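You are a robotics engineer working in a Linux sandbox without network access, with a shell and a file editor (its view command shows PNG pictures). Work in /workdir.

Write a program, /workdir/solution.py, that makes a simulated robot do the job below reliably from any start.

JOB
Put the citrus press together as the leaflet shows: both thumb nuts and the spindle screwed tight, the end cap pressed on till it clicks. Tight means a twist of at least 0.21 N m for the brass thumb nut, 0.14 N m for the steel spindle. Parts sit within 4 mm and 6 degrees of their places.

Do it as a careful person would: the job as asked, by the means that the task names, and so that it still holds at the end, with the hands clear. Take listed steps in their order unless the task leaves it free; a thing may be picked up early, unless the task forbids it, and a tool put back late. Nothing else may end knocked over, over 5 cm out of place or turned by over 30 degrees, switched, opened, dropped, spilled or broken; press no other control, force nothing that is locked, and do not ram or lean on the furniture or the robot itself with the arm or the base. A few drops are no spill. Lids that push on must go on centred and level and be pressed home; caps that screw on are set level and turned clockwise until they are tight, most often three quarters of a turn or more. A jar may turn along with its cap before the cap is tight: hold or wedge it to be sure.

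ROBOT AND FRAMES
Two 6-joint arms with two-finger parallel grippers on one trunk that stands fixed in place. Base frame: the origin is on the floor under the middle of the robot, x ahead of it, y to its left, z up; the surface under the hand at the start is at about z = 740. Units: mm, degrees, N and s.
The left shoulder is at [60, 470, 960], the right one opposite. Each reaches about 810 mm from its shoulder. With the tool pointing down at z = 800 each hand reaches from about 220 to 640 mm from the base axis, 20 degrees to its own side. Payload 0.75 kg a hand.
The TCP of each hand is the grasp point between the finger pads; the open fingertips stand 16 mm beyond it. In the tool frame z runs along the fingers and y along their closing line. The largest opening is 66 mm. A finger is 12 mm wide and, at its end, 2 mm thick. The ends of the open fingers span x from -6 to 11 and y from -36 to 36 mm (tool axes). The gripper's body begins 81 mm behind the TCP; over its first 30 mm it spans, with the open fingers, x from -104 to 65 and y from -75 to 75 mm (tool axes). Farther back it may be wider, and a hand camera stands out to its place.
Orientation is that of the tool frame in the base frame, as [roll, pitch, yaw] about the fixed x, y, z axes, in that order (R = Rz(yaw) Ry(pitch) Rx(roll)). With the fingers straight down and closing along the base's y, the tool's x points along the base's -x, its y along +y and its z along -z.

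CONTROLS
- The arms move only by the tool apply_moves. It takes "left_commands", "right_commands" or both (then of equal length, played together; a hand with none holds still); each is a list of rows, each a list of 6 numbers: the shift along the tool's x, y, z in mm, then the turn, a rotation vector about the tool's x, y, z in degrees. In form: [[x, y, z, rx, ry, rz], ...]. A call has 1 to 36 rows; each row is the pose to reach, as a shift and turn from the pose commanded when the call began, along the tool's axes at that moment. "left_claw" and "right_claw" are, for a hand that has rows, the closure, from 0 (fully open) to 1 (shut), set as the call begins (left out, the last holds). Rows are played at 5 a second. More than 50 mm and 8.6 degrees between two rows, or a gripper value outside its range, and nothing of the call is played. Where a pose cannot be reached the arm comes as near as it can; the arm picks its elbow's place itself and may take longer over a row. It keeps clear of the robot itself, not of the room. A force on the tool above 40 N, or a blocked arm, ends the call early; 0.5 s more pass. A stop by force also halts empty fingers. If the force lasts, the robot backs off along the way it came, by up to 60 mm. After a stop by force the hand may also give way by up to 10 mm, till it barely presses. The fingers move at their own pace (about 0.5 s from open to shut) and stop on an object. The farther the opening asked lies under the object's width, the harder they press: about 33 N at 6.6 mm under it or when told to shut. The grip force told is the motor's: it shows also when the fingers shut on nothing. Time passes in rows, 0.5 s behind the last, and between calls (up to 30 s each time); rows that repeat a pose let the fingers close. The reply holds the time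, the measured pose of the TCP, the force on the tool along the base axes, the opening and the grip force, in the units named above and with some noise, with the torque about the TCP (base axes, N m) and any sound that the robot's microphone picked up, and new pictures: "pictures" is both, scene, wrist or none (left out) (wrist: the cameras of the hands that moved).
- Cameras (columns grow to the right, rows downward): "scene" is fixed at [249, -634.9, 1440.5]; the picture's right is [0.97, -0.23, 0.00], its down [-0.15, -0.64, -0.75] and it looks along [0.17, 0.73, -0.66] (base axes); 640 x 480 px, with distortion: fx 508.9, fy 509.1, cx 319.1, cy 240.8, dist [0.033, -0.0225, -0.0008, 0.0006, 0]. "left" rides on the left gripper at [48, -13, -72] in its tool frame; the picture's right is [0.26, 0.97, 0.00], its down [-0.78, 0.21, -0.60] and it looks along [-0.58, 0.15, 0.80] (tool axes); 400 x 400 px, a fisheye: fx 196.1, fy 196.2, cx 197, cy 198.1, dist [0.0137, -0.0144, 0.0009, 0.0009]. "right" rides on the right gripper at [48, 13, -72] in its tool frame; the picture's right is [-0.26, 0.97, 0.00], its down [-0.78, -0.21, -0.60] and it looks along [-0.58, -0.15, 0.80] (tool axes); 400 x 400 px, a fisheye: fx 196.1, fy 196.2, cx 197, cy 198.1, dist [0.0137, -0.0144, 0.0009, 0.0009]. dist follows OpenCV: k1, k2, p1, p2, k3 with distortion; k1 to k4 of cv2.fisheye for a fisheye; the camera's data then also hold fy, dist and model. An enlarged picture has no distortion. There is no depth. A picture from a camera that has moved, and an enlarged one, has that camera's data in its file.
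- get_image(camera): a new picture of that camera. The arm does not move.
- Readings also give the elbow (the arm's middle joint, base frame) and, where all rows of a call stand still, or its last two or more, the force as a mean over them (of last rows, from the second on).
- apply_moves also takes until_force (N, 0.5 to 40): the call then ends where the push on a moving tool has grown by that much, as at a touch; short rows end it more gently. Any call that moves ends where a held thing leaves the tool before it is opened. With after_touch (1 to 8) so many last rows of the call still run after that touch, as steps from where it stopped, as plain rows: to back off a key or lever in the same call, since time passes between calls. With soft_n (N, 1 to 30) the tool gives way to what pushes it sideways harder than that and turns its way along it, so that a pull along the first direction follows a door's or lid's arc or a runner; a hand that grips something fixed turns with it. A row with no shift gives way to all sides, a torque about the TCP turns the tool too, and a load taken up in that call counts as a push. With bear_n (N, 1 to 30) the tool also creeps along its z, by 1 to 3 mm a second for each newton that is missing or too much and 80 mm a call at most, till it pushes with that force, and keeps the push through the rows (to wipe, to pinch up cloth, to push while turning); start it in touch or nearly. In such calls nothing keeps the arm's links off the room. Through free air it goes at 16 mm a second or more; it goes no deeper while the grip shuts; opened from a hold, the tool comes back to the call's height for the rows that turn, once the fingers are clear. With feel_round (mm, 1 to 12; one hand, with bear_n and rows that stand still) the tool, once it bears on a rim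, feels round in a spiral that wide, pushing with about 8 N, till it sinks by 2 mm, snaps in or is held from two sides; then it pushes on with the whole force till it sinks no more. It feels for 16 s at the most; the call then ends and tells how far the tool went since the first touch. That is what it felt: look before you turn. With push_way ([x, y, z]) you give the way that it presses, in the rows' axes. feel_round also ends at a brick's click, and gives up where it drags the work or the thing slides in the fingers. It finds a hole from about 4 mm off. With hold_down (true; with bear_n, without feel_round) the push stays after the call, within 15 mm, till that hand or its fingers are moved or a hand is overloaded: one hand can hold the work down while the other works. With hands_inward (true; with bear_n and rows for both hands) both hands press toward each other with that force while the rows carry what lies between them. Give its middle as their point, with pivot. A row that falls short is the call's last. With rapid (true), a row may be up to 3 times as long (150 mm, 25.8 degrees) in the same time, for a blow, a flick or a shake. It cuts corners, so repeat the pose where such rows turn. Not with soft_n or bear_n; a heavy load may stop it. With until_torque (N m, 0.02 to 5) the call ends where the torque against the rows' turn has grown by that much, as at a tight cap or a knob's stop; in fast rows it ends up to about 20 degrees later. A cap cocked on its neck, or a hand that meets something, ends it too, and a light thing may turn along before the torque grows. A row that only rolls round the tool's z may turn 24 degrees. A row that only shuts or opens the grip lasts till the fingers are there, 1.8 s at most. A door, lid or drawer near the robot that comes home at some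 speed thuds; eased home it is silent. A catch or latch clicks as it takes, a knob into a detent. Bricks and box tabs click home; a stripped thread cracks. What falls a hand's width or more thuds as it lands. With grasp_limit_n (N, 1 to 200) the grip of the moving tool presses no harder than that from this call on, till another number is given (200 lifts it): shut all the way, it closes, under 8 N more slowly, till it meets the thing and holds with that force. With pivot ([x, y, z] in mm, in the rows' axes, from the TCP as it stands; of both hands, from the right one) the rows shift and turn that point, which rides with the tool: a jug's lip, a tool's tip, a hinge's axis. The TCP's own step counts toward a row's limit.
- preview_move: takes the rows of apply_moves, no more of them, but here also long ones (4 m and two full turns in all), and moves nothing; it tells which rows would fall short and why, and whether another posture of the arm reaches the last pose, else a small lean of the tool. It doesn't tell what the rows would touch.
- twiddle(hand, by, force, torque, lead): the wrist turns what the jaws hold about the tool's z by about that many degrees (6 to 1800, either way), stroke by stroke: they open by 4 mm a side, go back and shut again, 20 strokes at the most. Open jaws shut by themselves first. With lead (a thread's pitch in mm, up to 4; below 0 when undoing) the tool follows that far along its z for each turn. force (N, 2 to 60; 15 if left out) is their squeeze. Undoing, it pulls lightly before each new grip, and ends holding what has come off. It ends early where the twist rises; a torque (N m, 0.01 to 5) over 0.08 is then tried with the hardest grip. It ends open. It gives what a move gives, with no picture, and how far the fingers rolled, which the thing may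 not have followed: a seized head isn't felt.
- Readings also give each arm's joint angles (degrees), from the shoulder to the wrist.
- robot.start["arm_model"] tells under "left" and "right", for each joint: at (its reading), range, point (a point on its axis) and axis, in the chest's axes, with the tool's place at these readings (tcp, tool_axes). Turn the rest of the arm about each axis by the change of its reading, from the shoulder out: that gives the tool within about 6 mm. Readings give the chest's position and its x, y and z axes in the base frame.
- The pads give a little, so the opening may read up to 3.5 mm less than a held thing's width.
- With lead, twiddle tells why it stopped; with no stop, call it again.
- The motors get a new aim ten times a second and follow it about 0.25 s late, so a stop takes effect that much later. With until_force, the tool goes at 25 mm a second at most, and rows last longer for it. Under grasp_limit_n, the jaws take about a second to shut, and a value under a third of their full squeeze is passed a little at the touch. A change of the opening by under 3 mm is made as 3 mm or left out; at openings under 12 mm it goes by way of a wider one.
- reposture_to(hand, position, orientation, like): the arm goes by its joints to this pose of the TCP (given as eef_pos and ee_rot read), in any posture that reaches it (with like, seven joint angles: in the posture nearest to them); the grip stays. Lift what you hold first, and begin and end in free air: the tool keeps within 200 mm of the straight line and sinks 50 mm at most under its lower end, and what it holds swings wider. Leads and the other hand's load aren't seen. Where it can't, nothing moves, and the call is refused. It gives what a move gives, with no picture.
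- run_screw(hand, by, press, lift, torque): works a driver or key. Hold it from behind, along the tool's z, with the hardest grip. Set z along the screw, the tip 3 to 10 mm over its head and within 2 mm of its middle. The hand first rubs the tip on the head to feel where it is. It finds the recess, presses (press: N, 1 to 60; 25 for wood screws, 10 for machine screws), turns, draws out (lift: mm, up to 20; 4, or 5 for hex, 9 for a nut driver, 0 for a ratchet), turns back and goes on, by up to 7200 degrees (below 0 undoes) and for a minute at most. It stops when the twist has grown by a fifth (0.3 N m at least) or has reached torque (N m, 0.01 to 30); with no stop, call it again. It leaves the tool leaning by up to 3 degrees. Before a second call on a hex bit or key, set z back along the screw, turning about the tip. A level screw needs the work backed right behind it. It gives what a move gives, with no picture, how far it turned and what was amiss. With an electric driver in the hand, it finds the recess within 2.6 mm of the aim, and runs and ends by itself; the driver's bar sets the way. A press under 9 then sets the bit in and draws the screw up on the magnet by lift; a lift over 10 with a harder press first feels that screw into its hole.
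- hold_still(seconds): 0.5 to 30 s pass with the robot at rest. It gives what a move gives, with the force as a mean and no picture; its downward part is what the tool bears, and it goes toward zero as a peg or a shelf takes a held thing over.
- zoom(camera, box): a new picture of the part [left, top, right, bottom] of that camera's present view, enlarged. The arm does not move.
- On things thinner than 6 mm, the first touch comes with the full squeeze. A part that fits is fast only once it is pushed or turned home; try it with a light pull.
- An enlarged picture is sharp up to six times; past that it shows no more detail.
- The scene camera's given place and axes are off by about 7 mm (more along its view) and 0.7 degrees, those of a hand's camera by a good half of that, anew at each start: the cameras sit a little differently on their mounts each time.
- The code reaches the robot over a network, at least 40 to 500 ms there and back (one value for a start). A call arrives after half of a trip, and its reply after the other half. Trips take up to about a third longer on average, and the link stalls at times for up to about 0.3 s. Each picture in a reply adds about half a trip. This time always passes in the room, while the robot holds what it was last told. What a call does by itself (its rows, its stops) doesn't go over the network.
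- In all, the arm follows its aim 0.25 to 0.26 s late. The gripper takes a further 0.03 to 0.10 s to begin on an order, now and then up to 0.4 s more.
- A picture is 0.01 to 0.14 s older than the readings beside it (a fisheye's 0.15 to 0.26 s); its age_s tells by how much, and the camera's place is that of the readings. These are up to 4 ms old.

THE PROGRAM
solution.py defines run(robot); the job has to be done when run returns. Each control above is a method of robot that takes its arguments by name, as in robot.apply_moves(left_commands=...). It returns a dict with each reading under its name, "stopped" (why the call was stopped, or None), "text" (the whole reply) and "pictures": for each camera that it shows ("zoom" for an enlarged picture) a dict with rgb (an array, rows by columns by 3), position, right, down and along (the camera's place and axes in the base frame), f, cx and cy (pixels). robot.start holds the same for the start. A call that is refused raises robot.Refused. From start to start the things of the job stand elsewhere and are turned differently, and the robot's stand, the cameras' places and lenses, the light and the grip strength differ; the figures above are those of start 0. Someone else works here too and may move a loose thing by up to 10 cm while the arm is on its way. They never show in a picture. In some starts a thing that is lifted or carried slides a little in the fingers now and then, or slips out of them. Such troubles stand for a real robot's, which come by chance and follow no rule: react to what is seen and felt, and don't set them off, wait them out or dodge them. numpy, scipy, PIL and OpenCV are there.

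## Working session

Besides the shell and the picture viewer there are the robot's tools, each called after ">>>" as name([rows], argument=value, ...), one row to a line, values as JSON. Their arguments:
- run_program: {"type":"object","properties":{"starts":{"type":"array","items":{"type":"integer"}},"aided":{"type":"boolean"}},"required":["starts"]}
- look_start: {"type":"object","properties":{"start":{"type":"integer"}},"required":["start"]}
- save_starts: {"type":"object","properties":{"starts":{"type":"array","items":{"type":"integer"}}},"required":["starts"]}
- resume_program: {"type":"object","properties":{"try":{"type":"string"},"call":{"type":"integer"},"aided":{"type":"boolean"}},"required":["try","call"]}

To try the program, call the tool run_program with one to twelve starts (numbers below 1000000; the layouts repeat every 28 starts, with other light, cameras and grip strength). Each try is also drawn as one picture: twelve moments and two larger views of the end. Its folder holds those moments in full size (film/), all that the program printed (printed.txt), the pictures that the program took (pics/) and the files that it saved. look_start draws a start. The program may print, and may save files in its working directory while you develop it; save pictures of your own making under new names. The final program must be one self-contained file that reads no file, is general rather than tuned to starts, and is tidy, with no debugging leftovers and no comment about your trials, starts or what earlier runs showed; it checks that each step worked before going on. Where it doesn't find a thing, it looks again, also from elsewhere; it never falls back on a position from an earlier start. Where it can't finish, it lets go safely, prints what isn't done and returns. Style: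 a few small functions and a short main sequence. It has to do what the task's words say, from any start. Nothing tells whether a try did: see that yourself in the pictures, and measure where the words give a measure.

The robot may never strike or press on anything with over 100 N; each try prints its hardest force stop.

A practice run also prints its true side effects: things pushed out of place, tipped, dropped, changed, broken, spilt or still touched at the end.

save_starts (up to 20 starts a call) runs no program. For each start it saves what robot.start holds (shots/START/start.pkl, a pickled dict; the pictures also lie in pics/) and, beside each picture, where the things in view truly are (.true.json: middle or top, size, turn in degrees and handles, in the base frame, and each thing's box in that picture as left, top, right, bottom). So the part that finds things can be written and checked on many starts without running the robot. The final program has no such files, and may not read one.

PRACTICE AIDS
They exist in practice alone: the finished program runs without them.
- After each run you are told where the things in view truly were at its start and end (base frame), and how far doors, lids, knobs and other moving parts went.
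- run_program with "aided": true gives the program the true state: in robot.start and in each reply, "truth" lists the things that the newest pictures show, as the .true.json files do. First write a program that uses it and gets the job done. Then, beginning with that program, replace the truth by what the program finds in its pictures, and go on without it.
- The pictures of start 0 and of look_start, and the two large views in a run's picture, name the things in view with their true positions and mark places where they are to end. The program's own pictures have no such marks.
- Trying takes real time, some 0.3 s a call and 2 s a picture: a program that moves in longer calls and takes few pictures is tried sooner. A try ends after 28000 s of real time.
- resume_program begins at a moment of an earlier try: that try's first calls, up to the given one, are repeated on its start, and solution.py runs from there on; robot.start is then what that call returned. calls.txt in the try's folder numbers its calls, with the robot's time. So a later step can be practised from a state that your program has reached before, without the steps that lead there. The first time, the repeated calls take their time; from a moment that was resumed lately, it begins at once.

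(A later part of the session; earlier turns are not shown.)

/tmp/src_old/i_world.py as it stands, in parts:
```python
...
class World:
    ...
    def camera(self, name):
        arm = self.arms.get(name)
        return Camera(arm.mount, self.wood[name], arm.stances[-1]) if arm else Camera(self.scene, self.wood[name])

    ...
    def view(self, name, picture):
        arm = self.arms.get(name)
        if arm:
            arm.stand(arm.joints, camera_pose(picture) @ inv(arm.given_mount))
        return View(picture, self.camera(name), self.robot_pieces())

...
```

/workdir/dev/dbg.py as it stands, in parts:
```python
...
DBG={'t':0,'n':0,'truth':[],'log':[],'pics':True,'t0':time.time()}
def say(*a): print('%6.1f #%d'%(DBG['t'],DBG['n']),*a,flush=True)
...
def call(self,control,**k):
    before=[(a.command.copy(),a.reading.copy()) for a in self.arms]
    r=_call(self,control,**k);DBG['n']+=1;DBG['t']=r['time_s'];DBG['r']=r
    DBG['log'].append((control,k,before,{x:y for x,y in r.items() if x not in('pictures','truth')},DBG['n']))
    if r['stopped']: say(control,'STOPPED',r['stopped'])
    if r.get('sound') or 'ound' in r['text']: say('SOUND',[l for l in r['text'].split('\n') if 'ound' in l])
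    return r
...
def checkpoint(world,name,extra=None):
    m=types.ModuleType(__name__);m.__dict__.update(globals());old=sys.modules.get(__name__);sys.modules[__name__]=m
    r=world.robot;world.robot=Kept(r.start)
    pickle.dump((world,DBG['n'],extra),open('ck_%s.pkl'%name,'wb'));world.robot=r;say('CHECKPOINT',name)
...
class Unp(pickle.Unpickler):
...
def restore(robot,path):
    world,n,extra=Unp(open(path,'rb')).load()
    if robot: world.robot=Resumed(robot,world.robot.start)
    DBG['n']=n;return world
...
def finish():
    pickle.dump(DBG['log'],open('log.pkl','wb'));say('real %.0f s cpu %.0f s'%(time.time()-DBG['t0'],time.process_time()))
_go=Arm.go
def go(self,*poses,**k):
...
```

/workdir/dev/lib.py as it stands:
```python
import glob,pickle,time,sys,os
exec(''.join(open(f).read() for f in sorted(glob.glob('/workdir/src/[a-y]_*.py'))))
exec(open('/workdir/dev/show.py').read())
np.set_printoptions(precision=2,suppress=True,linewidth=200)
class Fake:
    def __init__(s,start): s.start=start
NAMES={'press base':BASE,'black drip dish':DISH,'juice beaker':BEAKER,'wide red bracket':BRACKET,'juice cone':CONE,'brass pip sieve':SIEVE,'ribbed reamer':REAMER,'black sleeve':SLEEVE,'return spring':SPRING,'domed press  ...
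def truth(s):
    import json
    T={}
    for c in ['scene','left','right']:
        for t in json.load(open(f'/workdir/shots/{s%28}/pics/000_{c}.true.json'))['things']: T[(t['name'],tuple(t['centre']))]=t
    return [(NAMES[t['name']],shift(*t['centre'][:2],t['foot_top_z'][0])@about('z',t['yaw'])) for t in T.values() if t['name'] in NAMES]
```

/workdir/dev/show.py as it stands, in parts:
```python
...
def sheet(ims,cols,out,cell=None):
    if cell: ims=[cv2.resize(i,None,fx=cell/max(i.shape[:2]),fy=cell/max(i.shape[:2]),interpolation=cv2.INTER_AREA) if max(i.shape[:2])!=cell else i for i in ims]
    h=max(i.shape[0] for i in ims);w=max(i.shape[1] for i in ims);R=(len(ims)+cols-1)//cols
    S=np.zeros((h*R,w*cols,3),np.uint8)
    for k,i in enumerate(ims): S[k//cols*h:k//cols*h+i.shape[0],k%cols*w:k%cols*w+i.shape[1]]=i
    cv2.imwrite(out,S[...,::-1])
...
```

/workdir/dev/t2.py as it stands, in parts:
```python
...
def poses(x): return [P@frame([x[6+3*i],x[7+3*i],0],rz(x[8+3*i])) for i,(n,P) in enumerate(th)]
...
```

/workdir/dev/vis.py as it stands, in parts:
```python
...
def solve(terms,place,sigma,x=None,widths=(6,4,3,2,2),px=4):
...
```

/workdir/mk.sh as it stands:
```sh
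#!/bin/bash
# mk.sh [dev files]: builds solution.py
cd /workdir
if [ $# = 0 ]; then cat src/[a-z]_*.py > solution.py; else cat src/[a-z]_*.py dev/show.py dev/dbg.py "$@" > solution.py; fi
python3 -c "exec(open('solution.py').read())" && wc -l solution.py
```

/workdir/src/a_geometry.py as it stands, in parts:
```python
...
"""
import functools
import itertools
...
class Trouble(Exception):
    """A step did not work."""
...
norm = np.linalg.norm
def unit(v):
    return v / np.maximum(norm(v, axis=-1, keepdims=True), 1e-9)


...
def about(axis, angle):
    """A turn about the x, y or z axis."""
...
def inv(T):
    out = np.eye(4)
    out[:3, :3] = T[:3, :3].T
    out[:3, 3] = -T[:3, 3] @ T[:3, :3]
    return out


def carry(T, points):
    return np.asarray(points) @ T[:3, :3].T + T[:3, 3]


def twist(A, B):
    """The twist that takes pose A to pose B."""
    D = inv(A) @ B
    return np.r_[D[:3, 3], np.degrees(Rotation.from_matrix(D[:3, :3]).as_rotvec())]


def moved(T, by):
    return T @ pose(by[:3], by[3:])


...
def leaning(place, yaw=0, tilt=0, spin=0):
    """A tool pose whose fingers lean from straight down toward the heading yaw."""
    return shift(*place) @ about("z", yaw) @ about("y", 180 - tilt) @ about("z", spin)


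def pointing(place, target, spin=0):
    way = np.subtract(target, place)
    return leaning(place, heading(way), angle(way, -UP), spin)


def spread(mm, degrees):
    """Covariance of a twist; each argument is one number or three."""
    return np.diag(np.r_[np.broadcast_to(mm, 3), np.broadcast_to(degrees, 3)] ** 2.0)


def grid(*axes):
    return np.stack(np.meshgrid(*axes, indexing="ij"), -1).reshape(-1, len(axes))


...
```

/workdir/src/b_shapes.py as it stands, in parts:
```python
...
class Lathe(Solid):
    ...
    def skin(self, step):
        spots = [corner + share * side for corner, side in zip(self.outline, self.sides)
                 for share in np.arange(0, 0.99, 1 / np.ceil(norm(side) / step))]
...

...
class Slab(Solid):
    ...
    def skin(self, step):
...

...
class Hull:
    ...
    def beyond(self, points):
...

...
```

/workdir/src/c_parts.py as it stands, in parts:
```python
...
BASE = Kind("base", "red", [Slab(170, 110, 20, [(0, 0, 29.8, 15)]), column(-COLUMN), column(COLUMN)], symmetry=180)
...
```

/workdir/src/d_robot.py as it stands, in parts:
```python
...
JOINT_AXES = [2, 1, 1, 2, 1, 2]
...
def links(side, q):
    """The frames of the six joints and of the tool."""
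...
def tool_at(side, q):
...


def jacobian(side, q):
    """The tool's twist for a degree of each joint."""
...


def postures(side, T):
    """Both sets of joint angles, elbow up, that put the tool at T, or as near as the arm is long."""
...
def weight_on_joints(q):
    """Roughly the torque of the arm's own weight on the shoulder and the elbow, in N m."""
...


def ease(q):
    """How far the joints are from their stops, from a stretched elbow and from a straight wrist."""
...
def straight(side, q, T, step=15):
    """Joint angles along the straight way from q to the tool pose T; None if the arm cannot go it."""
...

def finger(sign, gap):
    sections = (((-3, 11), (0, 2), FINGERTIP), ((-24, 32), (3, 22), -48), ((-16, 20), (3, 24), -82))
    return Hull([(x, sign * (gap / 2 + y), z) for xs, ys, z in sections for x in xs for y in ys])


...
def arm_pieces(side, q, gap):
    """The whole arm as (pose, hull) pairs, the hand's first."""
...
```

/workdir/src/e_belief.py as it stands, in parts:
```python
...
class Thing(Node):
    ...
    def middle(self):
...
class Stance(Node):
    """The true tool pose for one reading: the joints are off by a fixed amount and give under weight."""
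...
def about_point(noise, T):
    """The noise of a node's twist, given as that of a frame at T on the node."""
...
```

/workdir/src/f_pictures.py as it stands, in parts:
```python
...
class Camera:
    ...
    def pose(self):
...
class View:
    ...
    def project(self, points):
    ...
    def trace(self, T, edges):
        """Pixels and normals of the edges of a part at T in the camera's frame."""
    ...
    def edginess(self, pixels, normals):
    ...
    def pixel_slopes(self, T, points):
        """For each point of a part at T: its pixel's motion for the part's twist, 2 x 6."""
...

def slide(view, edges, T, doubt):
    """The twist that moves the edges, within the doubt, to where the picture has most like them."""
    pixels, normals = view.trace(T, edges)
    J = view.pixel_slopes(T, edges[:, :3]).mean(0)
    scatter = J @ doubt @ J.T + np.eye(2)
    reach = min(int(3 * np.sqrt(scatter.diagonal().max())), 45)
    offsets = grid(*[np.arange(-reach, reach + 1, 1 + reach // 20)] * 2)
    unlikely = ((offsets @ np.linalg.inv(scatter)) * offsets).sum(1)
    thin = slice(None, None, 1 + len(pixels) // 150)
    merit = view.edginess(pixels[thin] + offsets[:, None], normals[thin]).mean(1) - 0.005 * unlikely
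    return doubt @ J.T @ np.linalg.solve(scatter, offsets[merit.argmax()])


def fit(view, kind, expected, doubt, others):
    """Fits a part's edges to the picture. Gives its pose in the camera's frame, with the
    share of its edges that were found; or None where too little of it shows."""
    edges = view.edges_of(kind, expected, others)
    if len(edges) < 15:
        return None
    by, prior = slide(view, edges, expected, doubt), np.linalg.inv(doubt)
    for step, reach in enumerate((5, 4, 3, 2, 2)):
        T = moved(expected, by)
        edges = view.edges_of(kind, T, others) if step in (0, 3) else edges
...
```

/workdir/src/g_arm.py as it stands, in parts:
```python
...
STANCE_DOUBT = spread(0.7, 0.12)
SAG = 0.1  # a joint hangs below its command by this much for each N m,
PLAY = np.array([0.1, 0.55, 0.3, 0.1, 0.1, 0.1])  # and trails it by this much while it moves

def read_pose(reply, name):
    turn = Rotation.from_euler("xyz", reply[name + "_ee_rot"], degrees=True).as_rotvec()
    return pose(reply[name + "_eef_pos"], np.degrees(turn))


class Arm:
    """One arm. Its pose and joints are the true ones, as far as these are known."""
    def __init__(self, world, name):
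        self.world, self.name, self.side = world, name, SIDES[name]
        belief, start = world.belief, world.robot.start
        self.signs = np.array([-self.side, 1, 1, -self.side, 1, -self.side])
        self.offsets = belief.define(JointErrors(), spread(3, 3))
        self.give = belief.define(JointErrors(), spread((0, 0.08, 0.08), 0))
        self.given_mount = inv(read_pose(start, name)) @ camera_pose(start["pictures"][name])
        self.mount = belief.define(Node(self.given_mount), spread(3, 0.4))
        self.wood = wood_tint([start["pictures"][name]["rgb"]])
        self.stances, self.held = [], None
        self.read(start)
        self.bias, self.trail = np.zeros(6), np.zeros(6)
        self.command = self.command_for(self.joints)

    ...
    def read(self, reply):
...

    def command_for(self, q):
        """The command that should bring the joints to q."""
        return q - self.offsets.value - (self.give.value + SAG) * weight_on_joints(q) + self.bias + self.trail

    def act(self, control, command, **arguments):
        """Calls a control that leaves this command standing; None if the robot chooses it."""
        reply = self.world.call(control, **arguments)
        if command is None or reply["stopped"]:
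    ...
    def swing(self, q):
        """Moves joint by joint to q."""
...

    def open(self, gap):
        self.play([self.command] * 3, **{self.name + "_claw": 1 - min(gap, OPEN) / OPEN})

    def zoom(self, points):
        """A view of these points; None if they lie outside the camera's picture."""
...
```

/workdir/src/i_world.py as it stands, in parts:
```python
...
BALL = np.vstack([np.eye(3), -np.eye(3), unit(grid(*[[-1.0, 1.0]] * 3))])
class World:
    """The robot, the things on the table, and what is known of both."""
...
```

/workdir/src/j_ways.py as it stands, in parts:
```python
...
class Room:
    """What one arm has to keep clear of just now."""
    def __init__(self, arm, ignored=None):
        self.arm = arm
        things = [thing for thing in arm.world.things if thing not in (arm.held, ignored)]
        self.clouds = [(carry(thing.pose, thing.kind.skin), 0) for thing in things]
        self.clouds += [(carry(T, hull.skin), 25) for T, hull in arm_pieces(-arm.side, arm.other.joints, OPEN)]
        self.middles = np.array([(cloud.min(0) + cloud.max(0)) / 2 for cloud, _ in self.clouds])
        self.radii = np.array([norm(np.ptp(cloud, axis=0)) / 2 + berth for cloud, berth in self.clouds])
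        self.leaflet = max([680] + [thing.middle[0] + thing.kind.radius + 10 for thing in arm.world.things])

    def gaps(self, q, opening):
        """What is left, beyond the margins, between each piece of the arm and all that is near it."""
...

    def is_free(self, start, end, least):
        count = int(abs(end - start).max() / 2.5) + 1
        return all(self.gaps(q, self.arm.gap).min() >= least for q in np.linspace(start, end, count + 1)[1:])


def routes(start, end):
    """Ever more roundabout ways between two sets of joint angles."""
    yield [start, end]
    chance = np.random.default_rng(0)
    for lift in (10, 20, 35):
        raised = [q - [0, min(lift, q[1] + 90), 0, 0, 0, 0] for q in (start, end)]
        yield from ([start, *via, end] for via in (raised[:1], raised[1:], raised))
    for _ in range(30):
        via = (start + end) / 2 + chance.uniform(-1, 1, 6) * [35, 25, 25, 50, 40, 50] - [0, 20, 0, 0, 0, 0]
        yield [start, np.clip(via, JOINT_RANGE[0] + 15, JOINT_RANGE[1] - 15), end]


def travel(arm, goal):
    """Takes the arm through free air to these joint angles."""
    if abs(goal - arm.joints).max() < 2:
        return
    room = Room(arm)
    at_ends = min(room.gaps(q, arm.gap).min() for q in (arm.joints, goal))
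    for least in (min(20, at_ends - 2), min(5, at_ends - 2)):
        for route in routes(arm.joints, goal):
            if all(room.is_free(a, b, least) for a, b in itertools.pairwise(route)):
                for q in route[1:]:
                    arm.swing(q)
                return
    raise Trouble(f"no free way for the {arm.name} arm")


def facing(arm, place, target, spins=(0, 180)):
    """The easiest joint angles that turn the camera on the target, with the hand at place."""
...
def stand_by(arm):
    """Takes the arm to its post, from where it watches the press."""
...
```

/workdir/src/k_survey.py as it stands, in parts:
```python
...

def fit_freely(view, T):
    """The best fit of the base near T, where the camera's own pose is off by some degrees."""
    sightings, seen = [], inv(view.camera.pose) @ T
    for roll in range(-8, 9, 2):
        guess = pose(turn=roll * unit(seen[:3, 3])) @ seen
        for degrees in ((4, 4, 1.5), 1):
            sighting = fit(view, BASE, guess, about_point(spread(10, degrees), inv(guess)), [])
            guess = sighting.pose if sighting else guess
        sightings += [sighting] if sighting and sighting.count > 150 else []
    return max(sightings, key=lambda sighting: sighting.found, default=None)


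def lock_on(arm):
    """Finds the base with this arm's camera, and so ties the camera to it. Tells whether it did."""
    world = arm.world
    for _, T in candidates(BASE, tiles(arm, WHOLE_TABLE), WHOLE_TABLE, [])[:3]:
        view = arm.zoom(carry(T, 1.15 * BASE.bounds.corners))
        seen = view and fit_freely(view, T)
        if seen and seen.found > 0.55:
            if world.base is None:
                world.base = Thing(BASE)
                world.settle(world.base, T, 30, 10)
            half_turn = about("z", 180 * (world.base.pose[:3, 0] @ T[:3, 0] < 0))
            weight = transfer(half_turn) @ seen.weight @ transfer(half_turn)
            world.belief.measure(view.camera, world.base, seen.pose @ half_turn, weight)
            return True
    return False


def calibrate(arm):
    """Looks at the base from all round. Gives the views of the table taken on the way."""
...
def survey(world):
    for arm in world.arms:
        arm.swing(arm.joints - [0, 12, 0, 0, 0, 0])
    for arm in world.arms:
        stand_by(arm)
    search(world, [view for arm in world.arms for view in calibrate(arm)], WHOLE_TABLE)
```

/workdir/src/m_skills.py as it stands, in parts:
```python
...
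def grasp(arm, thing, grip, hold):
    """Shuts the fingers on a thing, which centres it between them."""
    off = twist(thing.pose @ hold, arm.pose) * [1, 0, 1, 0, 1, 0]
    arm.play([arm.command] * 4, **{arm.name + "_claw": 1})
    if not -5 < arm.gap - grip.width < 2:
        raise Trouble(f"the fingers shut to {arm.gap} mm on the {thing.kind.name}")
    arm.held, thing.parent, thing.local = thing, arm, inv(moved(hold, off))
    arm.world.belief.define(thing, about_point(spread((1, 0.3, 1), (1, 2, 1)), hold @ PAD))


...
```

```bash
cd /workdir && cat >> dev/lib.py <<'E'
exec(open('/workdir/dev/dbg.py').read().split('import types')[1].split('def show_things')[0].split('def checkpoint')[0]+'class Kept'+open('/workdir/dev/dbg.py').read().split('class Kept')[1].split('def show_things')[0]);DBG={}
E
cat > dev/u7.py <<'E'
exec(open('/workdir/dev/lib.py').read())
w=restore(None,'runs/010_start1/ck_0.pkl');L={l[4]:l for l in pickle.load(open('runs/010_start1/log.pkl','rb'))}
a=w.arms[0];cloud=carry(w.base.pose,BASE.skin);cloud=cloud[cloud[:,2]>770]
def q(n): return Stance(a,L[n][2][0][1]).joints
for n,m in((155,156),(156,157),(157,158),(194,195),(195,196),(196,197),(197,198)):
    if n in L and m in L:
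        for x in np.linspace(q(n),q(m),7 if n in(157,196,197) else 2):
            print(n,x.round(),np.array([h.beyond(carry(inv(T),cloud)).max(1).min() for T,h in arm_pieces(1,x,66)]).round())
E
python3 dev/u7.py | head -24
```

```text
155 [-52.  38.  97.  49.  35. -92.] [  4.   4.  22.  22.  25.  41. 255.  63.  33.]
155 [-52.  38.  97.  49.  34. -92.] [  4.   4.  22.  23.  25.  40. 254.  64.  33.]
156 [-52.  38.  97.  49.  34. -92.] [  4.   4.  22.  23.  25.  40. 254.  64.  33.]
156 [-52.  36.  97.  46.  37. -88.] [  4.   4.  21.  22.  25.  41. 268.  75.  32.]
157 [-52.  36.  97.  46.  37. -88.] [  4.   4.  21.  22.  25.  41. 268.  75.  32.]
157 [-52.  33.  94.  43.  41. -84.] [  4.  -3.  16.  18.  20.  35. 286.  81.  29.]
157 [-52.  30.  91.  40.  46. -79.] [  5.  -7.  14.  17.  23.  30. 302.  81.  37.]
157 [-52.  27.  88.  37.  51. -75.] [  8.  -8.  18.  32.  59.  29. 318.  83.  67.]
157 [-52.  24.  85.  34.  55. -70.] [ 12.  -3.  49.  63.  95.  36. 333.  97.  98.]
157 [-52.  21.  83.  31.  60. -66.] [ 19.  10.  82.  96. 131.  69. 347. 137. 131.]
157 [-52.  18.  80.  28.  65. -61.] [ 25.  25. 117. 131. 168. 104. 360. 165. 166.]
194 [-53.  34.  95.  46.  43. -93.] [  7.   0.  19.  23.  26.  36. 279.  90.  33.]
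194 [-53.  34.  95.  46.  43. -93.] [  6.   1.  19.  25.  26.  36. 279.  90.  33.]
195 [-53.  34.  95.  46.  43. -93.] [  6.   1.  19.  25.  26.  36. 279.  90.  33.]
195 [-53.  31.  94.  44.  45. -90.] [  7.   2.  19.  25.  28.  35. 293.  91.  33.]
196 [-53.  31.  94.  44.  45. -90.] [  7.   2.  19.  25.  28.  35. 293.  91.  33.]
196 [-53.  29.  91.  41.  50. -86.] [  6.  -4.  17.  21.  35.  32. 305.  91.  48.]
196 [-53.  27.  87.  39.  55. -81.] [  8.  -7.  27.  41.  70.  29. 317.  93.  76.]
196 [-53.  25.  83.  37.  60. -77.] [ 17.  -2.  56.  70. 105.  43. 328. 109. 105.]
196 [-53.  22.  79.  35.  65. -73.] [ 24.   9.  87. 101. 141.  74. 338. 130. 136.]
196 [-53.  20.  75.  33.  69. -69.] [ 31.  31. 120. 134. 178. 107. 348. 179. 168.]
196 [-53.  18.  72.  30.  74. -65.] [ 62.  57. 154. 168. 215. 141. 358. 227. 203.]
197 [-53.  18.  72.  30.  74. -65.] [ 62.  57. 154. 168. 215. 141. 358. 227. 203.]
197 [-44.  10.  80.  20.  74. -42.] [ 62.  62. 156. 170. 205. 143. 399. 239. 205.]
```

```bash
cd /workdir && python3 - <<'E'
def sub(f,a,b,n=1):
    s=open(f).read(); assert s.count(a)>=1,(f,a); open(f,'w').write(s.replace(a,b) if n==0 else s.replace(a,b,n))
def between(f,a,b,new):
    s=open(f).read(); i=s.index(a); j=s.index(b,i) if b else len(s); open(f,'w').write(s[:i]+new+s[j:])
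between('src/f_pictures.py',"def slide(view","def fit(view",'''def slide(view, edges, T, doubt):
    """The twist that moves the edges, within the doubt, to where the picture has most like them.
    It tries shifts in the picture, and the one other motion that changes their shape most."""
    edges, root = edges[::1 + len(edges) // 130], np.linalg.cholesky(doubt)
    J = view.pixel_slopes(T, edges[:, :3])
    warps = np.einsum("ni,nij->nj", view.trace(T, edges)[1], J - J.mean(0)) @ root
    _, sizes, ways = np.linalg.svd(warps / np.sqrt(len(edges)), full_matrices=False)
    way, count, J = root @ ways[0], min(int(sizes[0]), 10), J.mean(0)
    doubt = doubt - np.outer(way, way) * (1 - 1 / (1 + count) ** 2)
    scatter = J @ doubt @ J.T + np.eye(2)
    reach = min(int(3 * np.sqrt(scatter.diagonal().max())), 45)
    offsets = grid(*[np.arange(-reach, reach + 1, 1 + reach // 15)] * 2)
    unlikely = ((offsets @ np.linalg.inv(scatter)) * offsets).sum(1)
    offsets, unlikely, tried = offsets[unlikely < 10], unlikely[unlikely < 10], []
    for amount in np.arange(-count, count + 1) * 2.5 / (count + 0.5):
        pixels, normals = view.trace(moved(T, amount * way), edges)
        merit = view.edginess(pixels + offsets[:, None], normals).mean(1) - 0.005 * (unlikely + amount ** 2)
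        tried.append((merit.max(), amount * way + doubt @ J.T @ np.linalg.solve(scatter, offsets[merit.argmax()])))
    return max(tried, key=lambda pair: pair[0])[1]


''')
between('src/k_survey.py',"def fit_freely","def lock_on",'''def fit_freely(view, T):
    """A fit of the base near T, where the camera's own pose is off by some degrees."""
    seen, guess = None, inv(view.camera.pose) @ T
    for degrees in (4, 2, 0.7):
        seen = fit(view, BASE, guess, about_point(spread(10, degrees), inv(guess)), [])
        guess = seen.pose if seen else guess
    return seen


''')
sub('src/k_survey.py',"if seen and seen.found > 0.55:","if seen and seen.found > 0.55 and seen.count > 150:")
f='src/g_arm.py'
between(f,"SAG = 0.1","\n\ndef read_pose",'''SAG = 0.135  # a joint hangs this far below its command for each N m,
DRAG, DRAG_UNDER_LOAD = 0.1, 0.09  # and trails it by this much, and so much more for each N m
''')
between(f,"    def command_for","    def act",'''    def command_for(self, q):
        """The command that should bring the joints to q, moving the way they last did."""
        weight = weight_on_joints(q)
        lag = self.trend * (DRAG + DRAG_UNDER_LOAD * abs(weight)) + self.bias[0] + self.trend * self.bias[1]
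        return q - self.offsets.value - (self.give.value + SAG) * weight + lag

''')
between(f,"    def act","    def open(self",'''    def act(self, control, command=None, **arguments):
        """Calls a control that leaves this command standing; without one it has to be guessed."""
        reply = self.world.call(control, **arguments)
        if command is None or reply["stopped"]:
            self.trend, self.unsure = np.zeros(6), True
            command = self.command_for(self.joints)
        self.command = command
        return reply

    def play(self, commands, **options):
        """Plays commanded joint angles as rows."""
        start, rows = tool_at(self.side, self.command), []
        for k, q in enumerate(commands, 1):
            rows.append(twist(start, tool_at(self.side, q)).tolist())
            if k == len(commands) or len(rows) == 36 or norm(rows[-1][3:]) > 110:
                if self.act("apply_moves", q, **{self.name + "_commands": rows}, **options)["stopped"]:
                    raise Trouble(f"the {self.name} arm ran into something")
                start, rows = tool_at(self.side, q), []

    def follow(self, path, touching=False):
        """Moves through these joint angles. In free air it learns from what it falls short."""
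        commands = []
        for before, q in itertools.pairwise([self.joints] + path):
            self.trend = np.clip(self.trend + 3 * (q - before) / (DRAG + DRAG_UNDER_LOAD * abs(weight_on_joints(q))), -1, 1)
            commands.append(self.command_for(q))
        self.play(commands + commands[-1:])
        if abs(path[-1] - self.joints).max() > 20:
            self.act("hold_still", seconds=0.5)
            raise Trouble(f"the {self.name} arm went another way")
        if not touching:
            self.bias = np.clip(self.bias + np.outer((0.4, 0.2), path[-1] - self.joints) * [np.ones(6), self.trend], -1, 1)

    def go(self, *poses, step=20, touching=False):
        """Moves the tool in straight lines through these poses."""
        path = [self.joints]
        for T in poses:
            leg = straight(self.side, path[-1], T @ inv(self.stances[-1].local), step)
            if leg is None:
                raise Trouble(f"the {self.name} arm cannot go there in a straight line")
            path += leg
        self.follow(path[1:], touching)

    def make_sure(self):
        """In free air: sets a command that was only guessed."""
        if self.unsure:
            T, like = tool_at(self.side, self.command), np.insert(self.command * self.signs, 2, 0)
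            turn = Rotation.from_matrix(T[:3, :3]).as_euler("xyz", degrees=True)
            with contextlib.suppress(Trouble):
                self.act("reposture_to", self.command, hand=self.name, position=T[:3, 3].tolist(),
                         orientation=turn.tolist(), like=like.tolist())
                self.unsure = False

''')
sub(f,"self.bias, self.trail = np.zeros(6), np.zeros(6)","self.bias, self.trend, self.unsure = np.zeros((2, 6)), np.zeros(6), True")
sub('src/a_geometry.py',"import functools","import contextlib\nimport functools")
sub('src/d_robot.py','def finger(sign','''def sweep(side, route):
    """Joint angles, a row apart, along straight legs between sets of joint angles."""
    path = []
    for start, end in itertools.pairwise(route):
        speeds = np.array([jacobian(side, q) @ (end - start) for q in np.linspace(start, end, 5)])
        rows = max(norm(speeds[:, :3], axis=1).max() / 32, norm(speeds[:, 3:], axis=1).max() / 6, abs(end - start).max() / 9)
        path += list(np.linspace(start, end, int(rows) + 2)[1:])
    return path


def finger(sign''')
f='src/j_ways.py'
between(f,"\n    def is_free","\n\ndef routes","")
sub(f,'''            if all(room.is_free(a, b, least) for a, b in itertools.pairwise(route)):
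                for q in route[1:]:
                    arm.swing(q)
                return
''','''            path = sweep(arm.side, route)
            if all(room.gaps(q, arm.gap).min() >= least for q in path):
                arm.follow(path)
                return arm.make_sure()
''')
sub(f,'''        self.clouds = [(carry(thing.pose, thing.kind.skin), 0) for thing in things]
''','''        self.clouds = [(carry(thing.pose, thing.kind.skin), 0) for thing in things]
        self.clouds += [(carry(thing.pose, solid.skin(5)), 5) for thing in things if thing.kind is BASE
                        for solid in BASE.solids[1:]]
''')
sub('src/k_survey.py',"arm.swing(arm.joints - [0, 12, 0, 0, 0, 0])","arm.follow(sweep(arm.side, [arm.joints, arm.joints - [0, 12, 0, 0, 0, 0]]))")
sub('src/m_skills.py',"spread((1, 0.3, 1), (1, 2, 1))","spread((1, 0.3, 1), (1, 4, 1))")
sub('dev/dbg.py',"_go=Arm.go","_follow=Arm.follow\ndef follow(self,path,touching=False):\n    _follow(self,path,touching)\n    if len(path)>14 and DBG.get('moves',True): say('    follow',self.name[0],len(path),'to',path[-1].round(),'dq',(self.joints-path[-1]).round(1))\nArm.follow=follow\n_go=Arm.go")
E
cat > dev/x3.py <<'E'
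def run(robot):
    world=World(robot);DBG['robot']=True
    try:
        for arm in world.arms: arm.follow(sweep(arm.side,[arm.joints,arm.joints-[0,12,0,0,0,0]]))
        for arm in world.arms: stand_by(arm)
        for arm in world.arms: calibrate(arm)
        L,R=world.arms;V=[]
        P=np.array([330,130,1030]);travel(R,facing(R,(330,-190,1060),P+[0,0,70]))
        for yaw in(0,-90,-180,90):
            q=max(postures(1,leaning(P,yaw-20*(yaw==90),0)),key=ease);travel(L,q)
            for gap in (66,24)[:2-(yaw<-100 or yaw>0)]:
                L.open(gap);say(yaw,gap,L.gap)
                V.append(R.zoom(carry(L.pose,(0,0,-35))+75*BALL));V.append(R.zoom(carry(L.pose,(-10,0,-110))+115*BALL))
            L.open(66)
        for t in(30,50,70,90,40,0):
            q=min(postures(1,leaning((400,200,1080),-40,t)@about('z',t/3)),key=lambda q:abs(q[3]));travel(L,q)
        checkpoint(world,'hand',V)
    except Exception: traceback.print_exc(file=sys.stdout)
    finish()
E
./mk.sh dev/x3.py
```

```text
1496 solution.py
```

>>> run_program(starts=[3])

```text
start 3: the program ran to its end; ended at 165 s after 147 calls; force stops 0; side effects: none; picture: runs/011_start3/film.png
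truly, at the start (base frame, mm): press base middle [599.0, 124.0, 857.0], turned -161.0 degrees; black drip dish middle [655.0, 445.0, 747.0], turned -11.0 degrees; juice beaker middle [745.0, 404.0, 770.0], turned 118.0 degrees; wide red bracket middle [530.0, 370.0, 744.0], turned -90.0 degrees; juice cone middle [325.0, -68.0, 755.0], turned 119.0 degrees; brass pip sieve middle [367.0, -88.0, 748.0], turned -107.0 degrees; ribbed reamer middle [328.0, -203.0, 757.0], turned -19.0 degrees; black sleeve middle [382.0, 65.0, 782.0], turned -179.0 degrees; return spring middle [446.0, 87.0, 767.0], turned 122.0 degrees; black sleeve middle [415.0, -229.0, 782.0], turned -162.0 degrees; return spring middle [640.0, 12.0, 767.0], turned 116.0 degrees; domed press plate middle [439.0, 348.0, 751.0], turned -83.0 degrees; narrow red bridge middle [345.0, 309.0, 747.0], turned -89.0 degrees; black handwheel middle [438.0, 205.0, 746.0], turned 40.0 degrees; brass thumb nut middle [712.0, 258.0, 747.0], turned -66.0 degrees; brass thumb nut middle [604.0, 329.0, 747.0], turned -162.0 degrees
truly, at the end (base frame, mm): press base middle [599.0, 124.0, 857.0], turned -161.0 degrees; black drip dish middle [655.0, 445.0, 747.0], turned -11.0 degrees; juice beaker middle [745.0, 404.0, 770.0], turned 118.0 degrees; wide red bracket middle [530.0, 370.0, 744.0], turned -90.0 degrees; juice cone middle [325.0, -68.0, 755.0], turned 119.0 degrees; brass pip sieve middle [367.0, -88.0, 748.0], turned -107.0 degrees; ribbed reamer middle [328.0, -203.0, 757.0], turned -19.0 degrees; black sleeve middle [382.0, 65.0, 782.0], turned -179.0 degrees; return spring middle [446.0, 87.0, 767.0], turned 122.0 degrees; black sleeve middle [415.0, -229.0, 782.0], turned -162.0 degrees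; return spring middle [640.0, 12.0, 767.0], turned 116.0 degrees; domed press plate middle [439.0, 348.0, 751.0], turned -83.0 degrees; narrow red bridge middle [345.0, 309.0, 747.0], turned -89.0 degrees; black handwheel middle [438.0, 205.0, 746.0], turned 40.0 degrees; brass thumb nut middle [712.0, 258.0, 747.0], turned -66.0 degrees; brass thumb nut middle [604.0, 329.0, 747.0], turned -162.0 degrees
  14.3 #16   look l r130 base 0.74 n647 s0.4
  21.5 #25   look l r130 base 0.68 n398 s1.2
  25.3 #32   look l r130 base 0.77 n345 s1.0
  29.1 #39   look l r130 base 0.91 n33 s0.8
  34.7 #46     follow l 16 to [-73.  13.  86.  52.  89.  -6.] dq [-0.7 -0.8  1.1 -0.7 -0.3  0.1]
  34.7 #47   look l r130 base 0.68 n673 s1.2
  40.3 #48     follow l 22 to [-41. -24. 143. 123.  18.  42.] dq [-0.2  0.7 -0.7  0.2 -0.2 -0.3]
  40.3 #49   look l r130 base 0.65 n602 s0.9
  51.1 #52     follow l 42 to [ -6.  -2. 104. -45.  63.  -7.] dq [ 0.1 -0.   0.4  0.5  0.8 -0.8]
  51.1 #53   look l r130 base 0.69 n708 s1.0
  64.0 #80   look r r130 base 0.81 n457 s0.7
  70.6 #87   look r r130 base 0.79 n340 s0.9
  74.4 #94   look r r130 base 1.00 n23 s0.9
  82.3 #102     follow r 24 to [ 68.  -9. 117. -63.  44.  -7.] dq [-0.3 -0.6  0.3  0.4 -0.2 -0.3]
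  82.3 #103   look r r130 base 0.63 n692 s1.4
  93.8 #106     follow r 45 to [ 12. -13. 144. 119.  53.  51.] dq [ 0.   0.4  0.  -0.5 -0.2 -0.1]
  93.8 #107   look r r130 base 0.69 n648 s1.0
 100.2 #109     follow r 23 to [ -1.   8.  99.  62.  82. -27.] dq [-0.3 -0.1  0.7 -0.2  0.3 -0.1]
 100.2 #110   look r r130 base 0.74 n734 s0.8
 109.7 #112     follow r 24 to [ 17.  -5. 129. -90. -70.  58.] dq [ 0.3 -0.1 -0.4 -0.3 -0.4  0.3]
 114.4 #114 0 66 65.9
 116.2 #117 0 24 24.1
 122.6 #121     follow l 16 to [-52.  15.  76.  -0.  89.  38.] dq [-0.1  0.2  0.   0.1 -0.1  0.4]
 123.8 #122 -90 66 65.5
 125.9 #125 -90 24 24.1
 132.0 #129     follow l 15 to [-52.  15.  76.  -0.  89. 128.] dq [ 0.1  0.1  0.  -0.1 -0.  -0. ]
 133.3 #130 -180 66 65.9
 145.5 #136     follow l 42 to [ -52.   15.   76.    0.   89. -122.] dq [ 0.  -0.4  0.3 -0.1 -0.2 -0.2]
 146.8 #137 90 66 65.9
 154.1 #142     follow l 21 to [-38.  -5.  97.  -1.  58.  12.] dq [ 0.1 -0.2  0.1 -0.3 -0.1  0.1]
 164.8 #147 CHECKPOINT hand
 164.8 #147 real 110 s cpu 9 s
```

```bash
cd /workdir && cat > dev/u8.py <<'E'
exec(open('/workdir/dev/lib.py').read())
w,n,V=Unp(open('runs/011_start3/ck_hand.pkl','rb')).load()
def wire(v,scale):
    im=np.uint8(np.clip(cv2.resize(v.image,None,fx=scale,fy=scale,interpolation=cv2.INTER_CUBIC),0,255)**.6*255**.4);C=inv(v.camera.pose)
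    st,gap=v.arms[1]
    for i,(T,h) in enumerate(arm_pieces(1,st.joints,gap)):
        u=v.project(carry(C@T,h.corners));u=(u+.5)*scale
        cv2.polylines(im,[cv2.convexHull(np.int32(u))],True,[(0,255,255),(0,255,0),(255,255,0),(255,0,255),(255,80,0),(80,80,255)][i%6],1)
    return im
if __name__=='__main__':
    ks=[int(a) for a in sys.argv[1:]]
    sheet([wire(V[k],1.3) for k in ks],3,'/tmp/m.png')
E
python3 dev/u8.py 1 5 9 11 3 7
```

```text
(no output)
```

View /tmp/m.png

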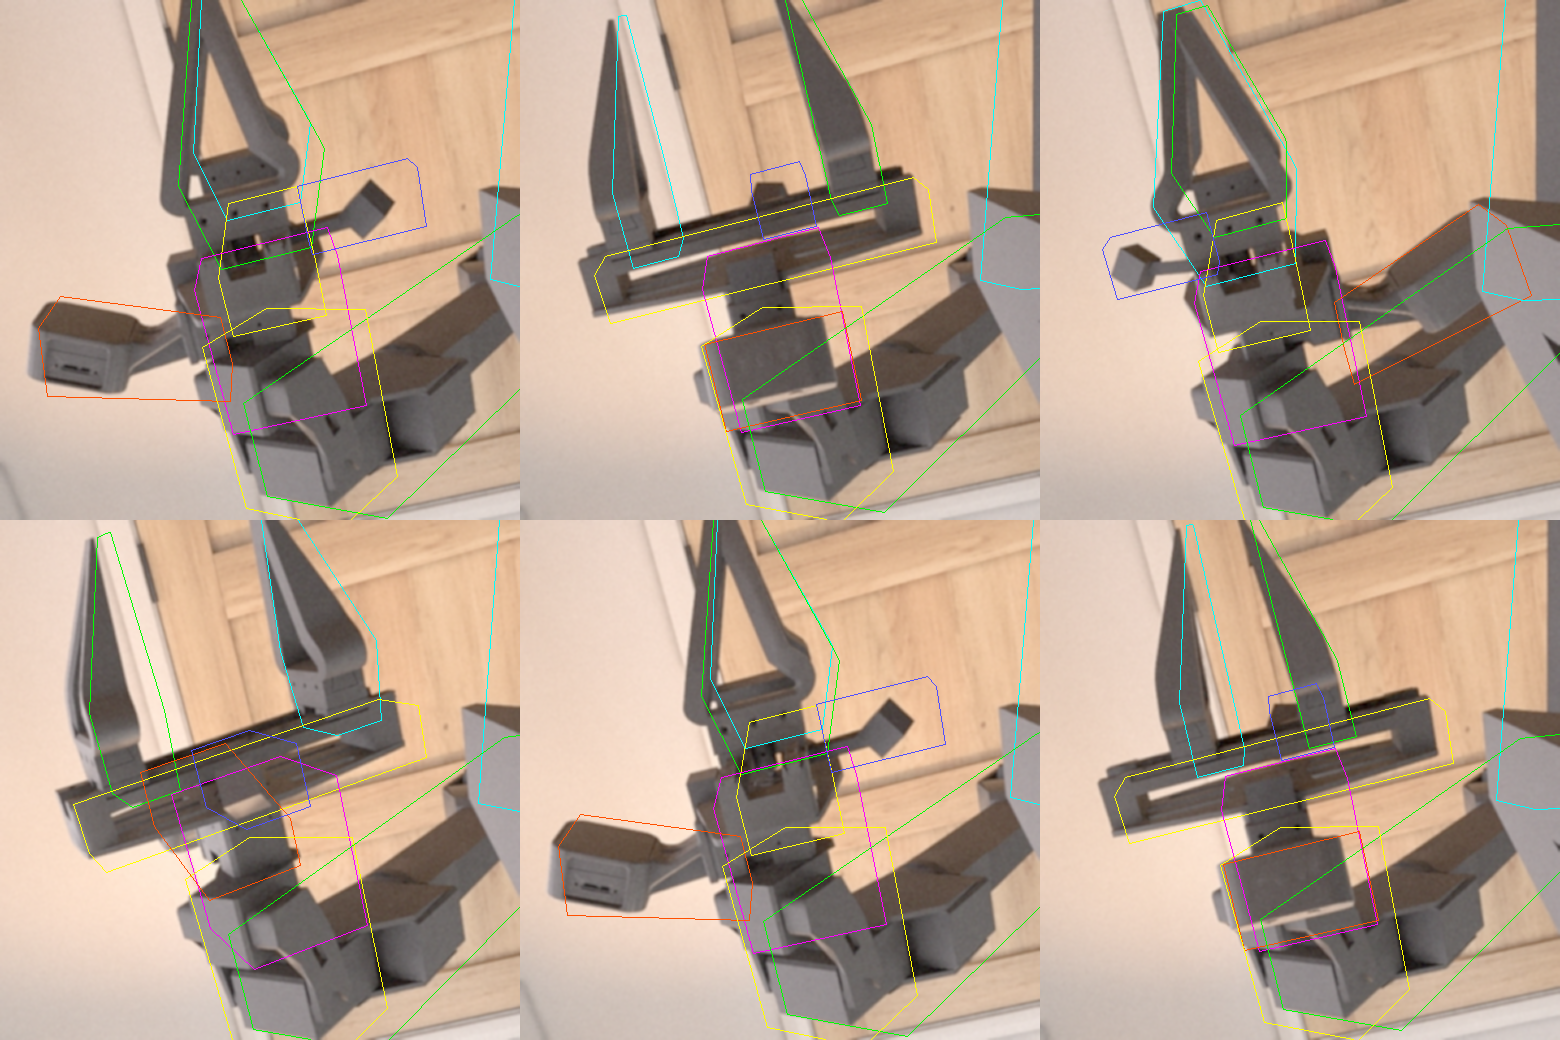

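```bash
cd /workdir && cat > dev/x4.py <<'E'
def run(robot):
    world=World(robot);DBG['moves']=False;DBG['pics']=False;D=[]
    try:
        for arm in world.arms: arm.follow(sweep(arm.side,[arm.joints,arm.joints-[0,12,0,0,0,0]]))
        for arm in world.arms: stand_by(arm)
        for arm in world.arms: calibrate(arm)
        rng=np.random.default_rng(1);base=world.base
        for arm in world.arms:
            Q=[];room=Room(arm)
            while len(Q)<26:
                P=base.middle+unit(rng.normal(size=3))*rng.uniform(150,330)
                if P[2]<900 or (P[2]<1040 and norm(P[:2]-base.middle[:2])<150): continue
                T=pointing(P,base.middle+rng.normal(size=3)*30,rng.uniform(-180,180))@about('y',18);q=postures(arm.side,T)[len(Q)%2]
                if ease(q)>8 and room.gaps(q,66).min()>25 and min(carry(A,h.corners)[:,2].min() for A,h in arm_pieces(arm.side,q,66))>860: Q.append(q)
            while Q:
                q=Q.pop(int(np.argmin([abs(q-arm.joints).max() for q in Q])))
                try: travel(arm,q)
                except Trouble as e: say(e);continue
                v=arm.zoom(carry(base.pose,1.15*BASE.bounds.corners));s=v and fit_freely(v,base.pose)
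                if s and s.found>.55 and s.count>250: D.append((arm.side,arm.reading,arm.trend,arm.given_mount,s.pose,s.weight,s.found))
            stand_by(arm)
        pickle.dump((D,base.pose),open('kin.pkl','wb'));say(len(D))
    except Exception: traceback.print_exc(file=sys.stdout)
    finish()
E
sed -i 's/^    say(.  look.,arm.name/    if DBG["pics"]: say("  look",arm.name/' dev/dbg.py; ./mk.sh dev/x4.py
```

```text
1501 solution.py
```

>>> run_program(starts=[1,15])

```text
start 1: the program ran to its end; ended at 359 s after 233 calls; force stops 0; side effects: none; picture: runs/012_start1/film.png
truly, at the start (base frame, mm): press base middle [449.0, 123.0, 857.0], turned -88.0 degrees; black drip dish middle [628.0, 314.0, 747.0], turned -85.0 degrees; juice beaker middle [708.0, 296.0, 770.0], turned 82.0 degrees; wide red bracket middle [539.0, 308.0, 744.0], turned -92.0 degrees; juice cone middle [352.0, -39.0, 754.0], turned -156.0 degrees; brass pip sieve middle [295.0, -163.0, 748.0], turned -110.0 degrees; ribbed reamer middle [314.0, -246.0, 757.0], turned -56.0 degrees; black sleeve middle [642.0, -131.0, 782.0], turned 98.0 degrees; return spring middle [519.0, -287.0, 767.0], turned 11.0 degrees; black sleeve middle [548.0, -28.0, 782.0], turned 60.0 degrees; return spring middle [385.0, -222.0, 767.0], turned 22.0 degrees; domed press plate middle [381.0, 322.0, 751.0], turned -88.0 degrees; narrow red bridge middle [299.0, 342.0, 747.0], turned -78.0 degrees; black handwheel middle [336.0, 193.0, 746.0], turned 79.0 degrees; brass thumb nut middle [357.0, 115.0, 747.0], turned 83.0 degrees; brass thumb nut middle [546.0, 162.0, 747.0], turned 58.0 degrees
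truly, at the end (base frame, mm): press base middle [449.0, 123.0, 857.0], turned -88.0 degrees; black drip dish middle [628.0, 314.0, 747.0], turned -85.0 degrees; juice beaker middle [708.0, 296.0, 770.0], turned 82.0 degrees; wide red bracket middle [539.0, 308.0, 744.0], turned -92.0 degrees; juice cone middle [352.0, -39.0, 754.0], turned -156.0 degrees; brass pip sieve middle [295.0, -163.0, 748.0], turned -110.0 degrees; black sleeve middle [642.0, -131.0, 782.0], turned 98.0 degrees; return spring middle [519.0, -287.0, 767.0], turned 11.0 degrees; black sleeve middle [548.0, -28.0, 782.0], turned 60.0 degrees; return spring middle [385.0, -222.0, 767.0], turned 22.0 degrees; domed press plate middle [381.0, 322.0, 751.0], turned -88.0 degrees; narrow red bridge middle [299.0, 342.0, 747.0], turned -78.0 degrees; black handwheel middle [336.0, 193.0, 746.0], turned 79.0 degrees; brass thumb nut middle [357.0, 115.0, 747.0], turned 83.0 degrees; brass thumb nut middle [546.0, 162.0, 747.0], turned 58.0 degrees; steel spindle middle [594.0, 29.0, 753.0], turned 11.0 degrees
 358.6 #233 50
 358.6 #233 real 200 s cpu 16 s

start 15: the program ran to its end; ended at 426 s after 225 calls; force stops 0; side effects: none; picture: runs/012_start15/film.png
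truly, at the start (base frame, mm): press base middle [447.0, -7.0, 857.0], turned -98.0 degrees; black drip dish middle [534.0, 273.0, 747.0], turned 69.0 degrees; juice beaker middle [532.0, 163.0, 770.0], turned -75.0 degrees; wide red bracket middle [610.0, 21.0, 744.0], turned 116.0 degrees; juice cone middle [320.0, -213.0, 763.0], turned 56.0 degrees; brass pip sieve middle [320.0, -216.0, 748.0], turned -135.0 degrees; ribbed reamer middle [323.0, -128.0, 757.0], turned -91.0 degrees; black sleeve middle [642.0, -240.0, 782.0], turned -74.0 degrees; return spring middle [562.0, -109.0, 767.0], turned -147.0 degrees; black sleeve middle [348.0, -353.0, 782.0], turned 143.0 degrees; return spring middle [395.0, -359.0, 767.0], turned -146.0 degrees; domed press plate middle [406.0, 203.0, 751.0], turned -86.0 degrees; narrow red bridge middle [327.0, 227.0, 747.0], turned -101.0 degrees; black handwheel middle [269.0, -24.0, 746.0], turned -92.0 degrees; brass thumb nut middle [342.0, -45.0, 747.0], turned -2.0 degrees; brass thumb nut middle [267.0, 46.0, 747.0], turned -2.0 degrees
truly, at the end (base frame, mm): press base middle [447.0, -7.0, 857.0], turned -98.0 degrees; black drip dish middle [534.0, 273.0, 747.0], turned 69.0 degrees; juice beaker middle [532.0, 163.0, 770.0], turned -75.0 degrees; wide red bracket middle [610.0, 21.0, 744.0], turned 116.0 degrees; juice cone middle [320.0, -213.0, 763.0], turned 56.0 degrees; brass pip sieve middle [320.0, -216.0, 748.0], turned -135.0 degrees; ribbed reamer middle [323.0, -128.0, 757.0], turned -91.0 degrees; black sleeve middle [642.0, -240.0, 782.0], turned -74.0 degrees; return spring middle [562.0, -109.0, 767.0], turned -147.0 degrees; black sleeve middle [348.0, -353.0, 782.0], turned 143.0 degrees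; return spring middle [395.0, -359.0, 767.0], turned -146.0 degrees; domed press plate middle [406.0, 203.0, 751.0], turned -86.0 degrees; narrow red bridge middle [327.0, 227.0, 747.0], turned -101.0 degrees; black handwheel middle [269.0, -24.0, 746.0], turned -92.0 degrees; brass thumb nut middle [342.0, -45.0, 747.0], turned -2.0 degrees; brass thumb nut middle [267.0, 46.0, 747.0], turned -2.0 degrees
 425.6 #225 50
 425.6 #225 real 228 s cpu 15 s
```

```bash
cd /workdir && cat > dev/u9.py <<'E'
exec(open('/workdir/dev/lib.py').read())
from scipy.optimize import least_squares
def torques(side,q):
    F=links(side,q);masses=[(F[1],(0,0,170),.8),(F[2],(0,0,120),.55),(F[3],(0,0,-50),.4),(F[4],(0,0,45),.1),(F[6],(-6,0,-95),.95)]
    out=np.zeros(6)
    for k,(T,c,m) in enumerate(masses):
        p=carry(T,c)
        for j in range(k+2): out[j]+=F[j][:3,JOINT_AXES[j]]@np.cross(p-F[j][:3,3],[0,0,-9.81e-3*m])
    return out
def solve(run,model,show=False):
    D,B0=pickle.load(open(f'runs/{run}/kin.pkl','rb'))
    W=[torques(d[0],d[1]) for d in D]
    feats={'c':lambda d,w:np.ones(6),'w':lambda d,w:w,'s':lambda d,w:np.tanh(w/.1),'t':lambda d,w:d[2],'q':lambda d,w:d[1]/100,'sin':lambda d,w:np.sin(np.radians(d[1])),'cos':lambda d,w:np.cos(np.radians(d[1]))}
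    Fs=[np.array([feats[m](d,w) for m in model if m in feats]) for d,w in zip(D,W)];n=len(Fs[0]);geo='G' in model
    per=6*n+6+(36 if geo else 0)
    def errs(x):
        B=moved(B0,[x[0],x[1],0,0,0,x[2]]);E=[]
        for d,F in zip(D,Fs):
            p=x[3+per*(d[0]<0):][:per];q=d[1]+(p[6:6+6*n].reshape(n,6)*F).sum(0)
            T=tool_at(d[0],q)
            if geo:
                for L,g in zip(links(d[0],q)[:6][::-1],p[-36:].reshape(6,6)[::-1]): T=L@pose(g[:3],g[3:]/5)@inv(L)@T
            C=moved(d[3],p[:6]);E.append(twist(T,B@inv(d[4])@inv(C)))
        return np.array(E)
    def res(x): return np.r_[(errs(x)/[.7,.7,.7,.12,.12,.12]).ravel(),x/4]
    r=least_squares(res,np.zeros(3+2*per),max_nfev=8);E=errs(r.x)
    dof=1-min(np.linalg.matrix_rank(r.jac[:E.size],tol=.3)/E.size,.9)
    print(run,model,'rms',np.sqrt((E**2).mean(0)/dof))
    if show:
        for s in(0,1):
            p=r.x[3+per*s:][:per];print('  mount',p[:6])
            for m,v in zip([m for m in model if m in feats],p[6:6+6*n].reshape(n,6)): print('  ',m,v)
            if geo: print(p[-36:].reshape(6,6))
    return E,D
if __name__=='__main__':
  for run in('012_start1','012_start15'):
    for m in(['c'],['c','w'],['c','s'],['c','t'],['c','q'],['c','w','s'],['c','w','t'],['c','w','s','t']): solve(run,m,len(m)==4)
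E
time python3 dev/u9.py
```

```text
012_start1 ['c'] rms [1.65 1.37 1.17 0.25 0.26 0.24]
012_start1 ['c', 'w'] rms [1.6  1.41 1.15 0.25 0.26 0.24]
012_start1 ['c', 's'] rms [1.65 1.39 1.18 0.25 0.27 0.23]
012_start1 ['c', 't'] rms [1.62 1.36 1.17 0.27 0.27 0.23]
012_start1 ['c', 'q'] rms [1.58 1.35 1.16 0.25 0.26 0.26]
012_start1 ['c', 'w', 's'] rms [1.6  1.41 1.16 0.25 0.27 0.24]
012_start1 ['c', 'w', 't'] rms [1.59 1.43 1.15 0.26 0.27 0.23]
012_start1 ['c', 'w', 's', 't'] rms [1.59 1.44 1.16 0.26 0.28 0.23]
  mount [-0.43 -3.07  3.29 -0.05 -0.16  0.34]
   c [-1.6   0.3   0.01  4.9   0.26 -0.23]
   w [-0.   -0.03 -0.06 -0.14 -0.1   0.15]
   s [-0.    0.3   0.01  0.12  0.01  0.13]
   t [-0.02 -0.04 -0.04 -0.04 -0.03  0.02]
  mount [ 1.11  0.86 -5.54 -0.38 -0.36 -0.3 ]
   c [ 1.3   0.09  0.16 -4.07 -0.47  0.68]
   w [ 0.   -0.01  0.01 -0.28  0.15  0.51]
   s [ 0.    0.09  0.16  0.13 -0.03 -0.04]
   t [-0.01 -0.03 -0.01 -0.06 -0.02  0.09]
012_start15 ['c'] rms [1.8  1.58 1.18 0.34 0.33 0.16]
012_start15 ['c', 'w'] rms [1.84 1.64 1.25 0.28 0.32 0.16]
012_start15 ['c', 's'] rms [1.82 1.62 1.24 0.3  0.32 0.16]
012_start15 ['c', 't'] rms [1.79 1.61 1.22 0.33 0.35 0.15]
012_start15 ['c', 'q'] rms [1.92 1.56 1.24 0.3  0.33 0.16]
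012_start15 ['c', 'w', 's'] rms [1.85 1.67 1.27 0.27 0.32 0.15]
012_start15 ['c', 'w', 't'] rms [1.81 1.67 1.28 0.27 0.33 0.16]
012_start15 ['c', 'w', 's', 't'] rms [1.83 1.71 1.29 0.26 0.34 0.15]
  mount [-2.45 -1.24 -4.37  0.02  0.17  0.48]
   c [ 0.53  0.19 -0.06 -0.63  0.37 -1.6 ]
   w [ 0.    0.   -0.01 -0.61 -0.36 -0.27]
   s [ 0.    0.19 -0.06  0.19  0.06 -0.01]
   t [ 0.01  0.08  0.05 -0.    0.03  0.02]
  mount [-0.09 -1.11 -0.59 -0.2   0.94 -1.19]
   c [-0.64 -0.45  0.35  2.26 -1.8  -1.64]
   w [-0.    0.01  0.03  0.48  0.28  1.06]
   s [-0.   -0.45  0.35 -0.14 -0.09 -0.2 ]
   t [-0.01 -0.   -0.07 -0.01 -0.08  0.03]
real	0m34.188s
user	0m45.719s
sys	0m0.060s
```

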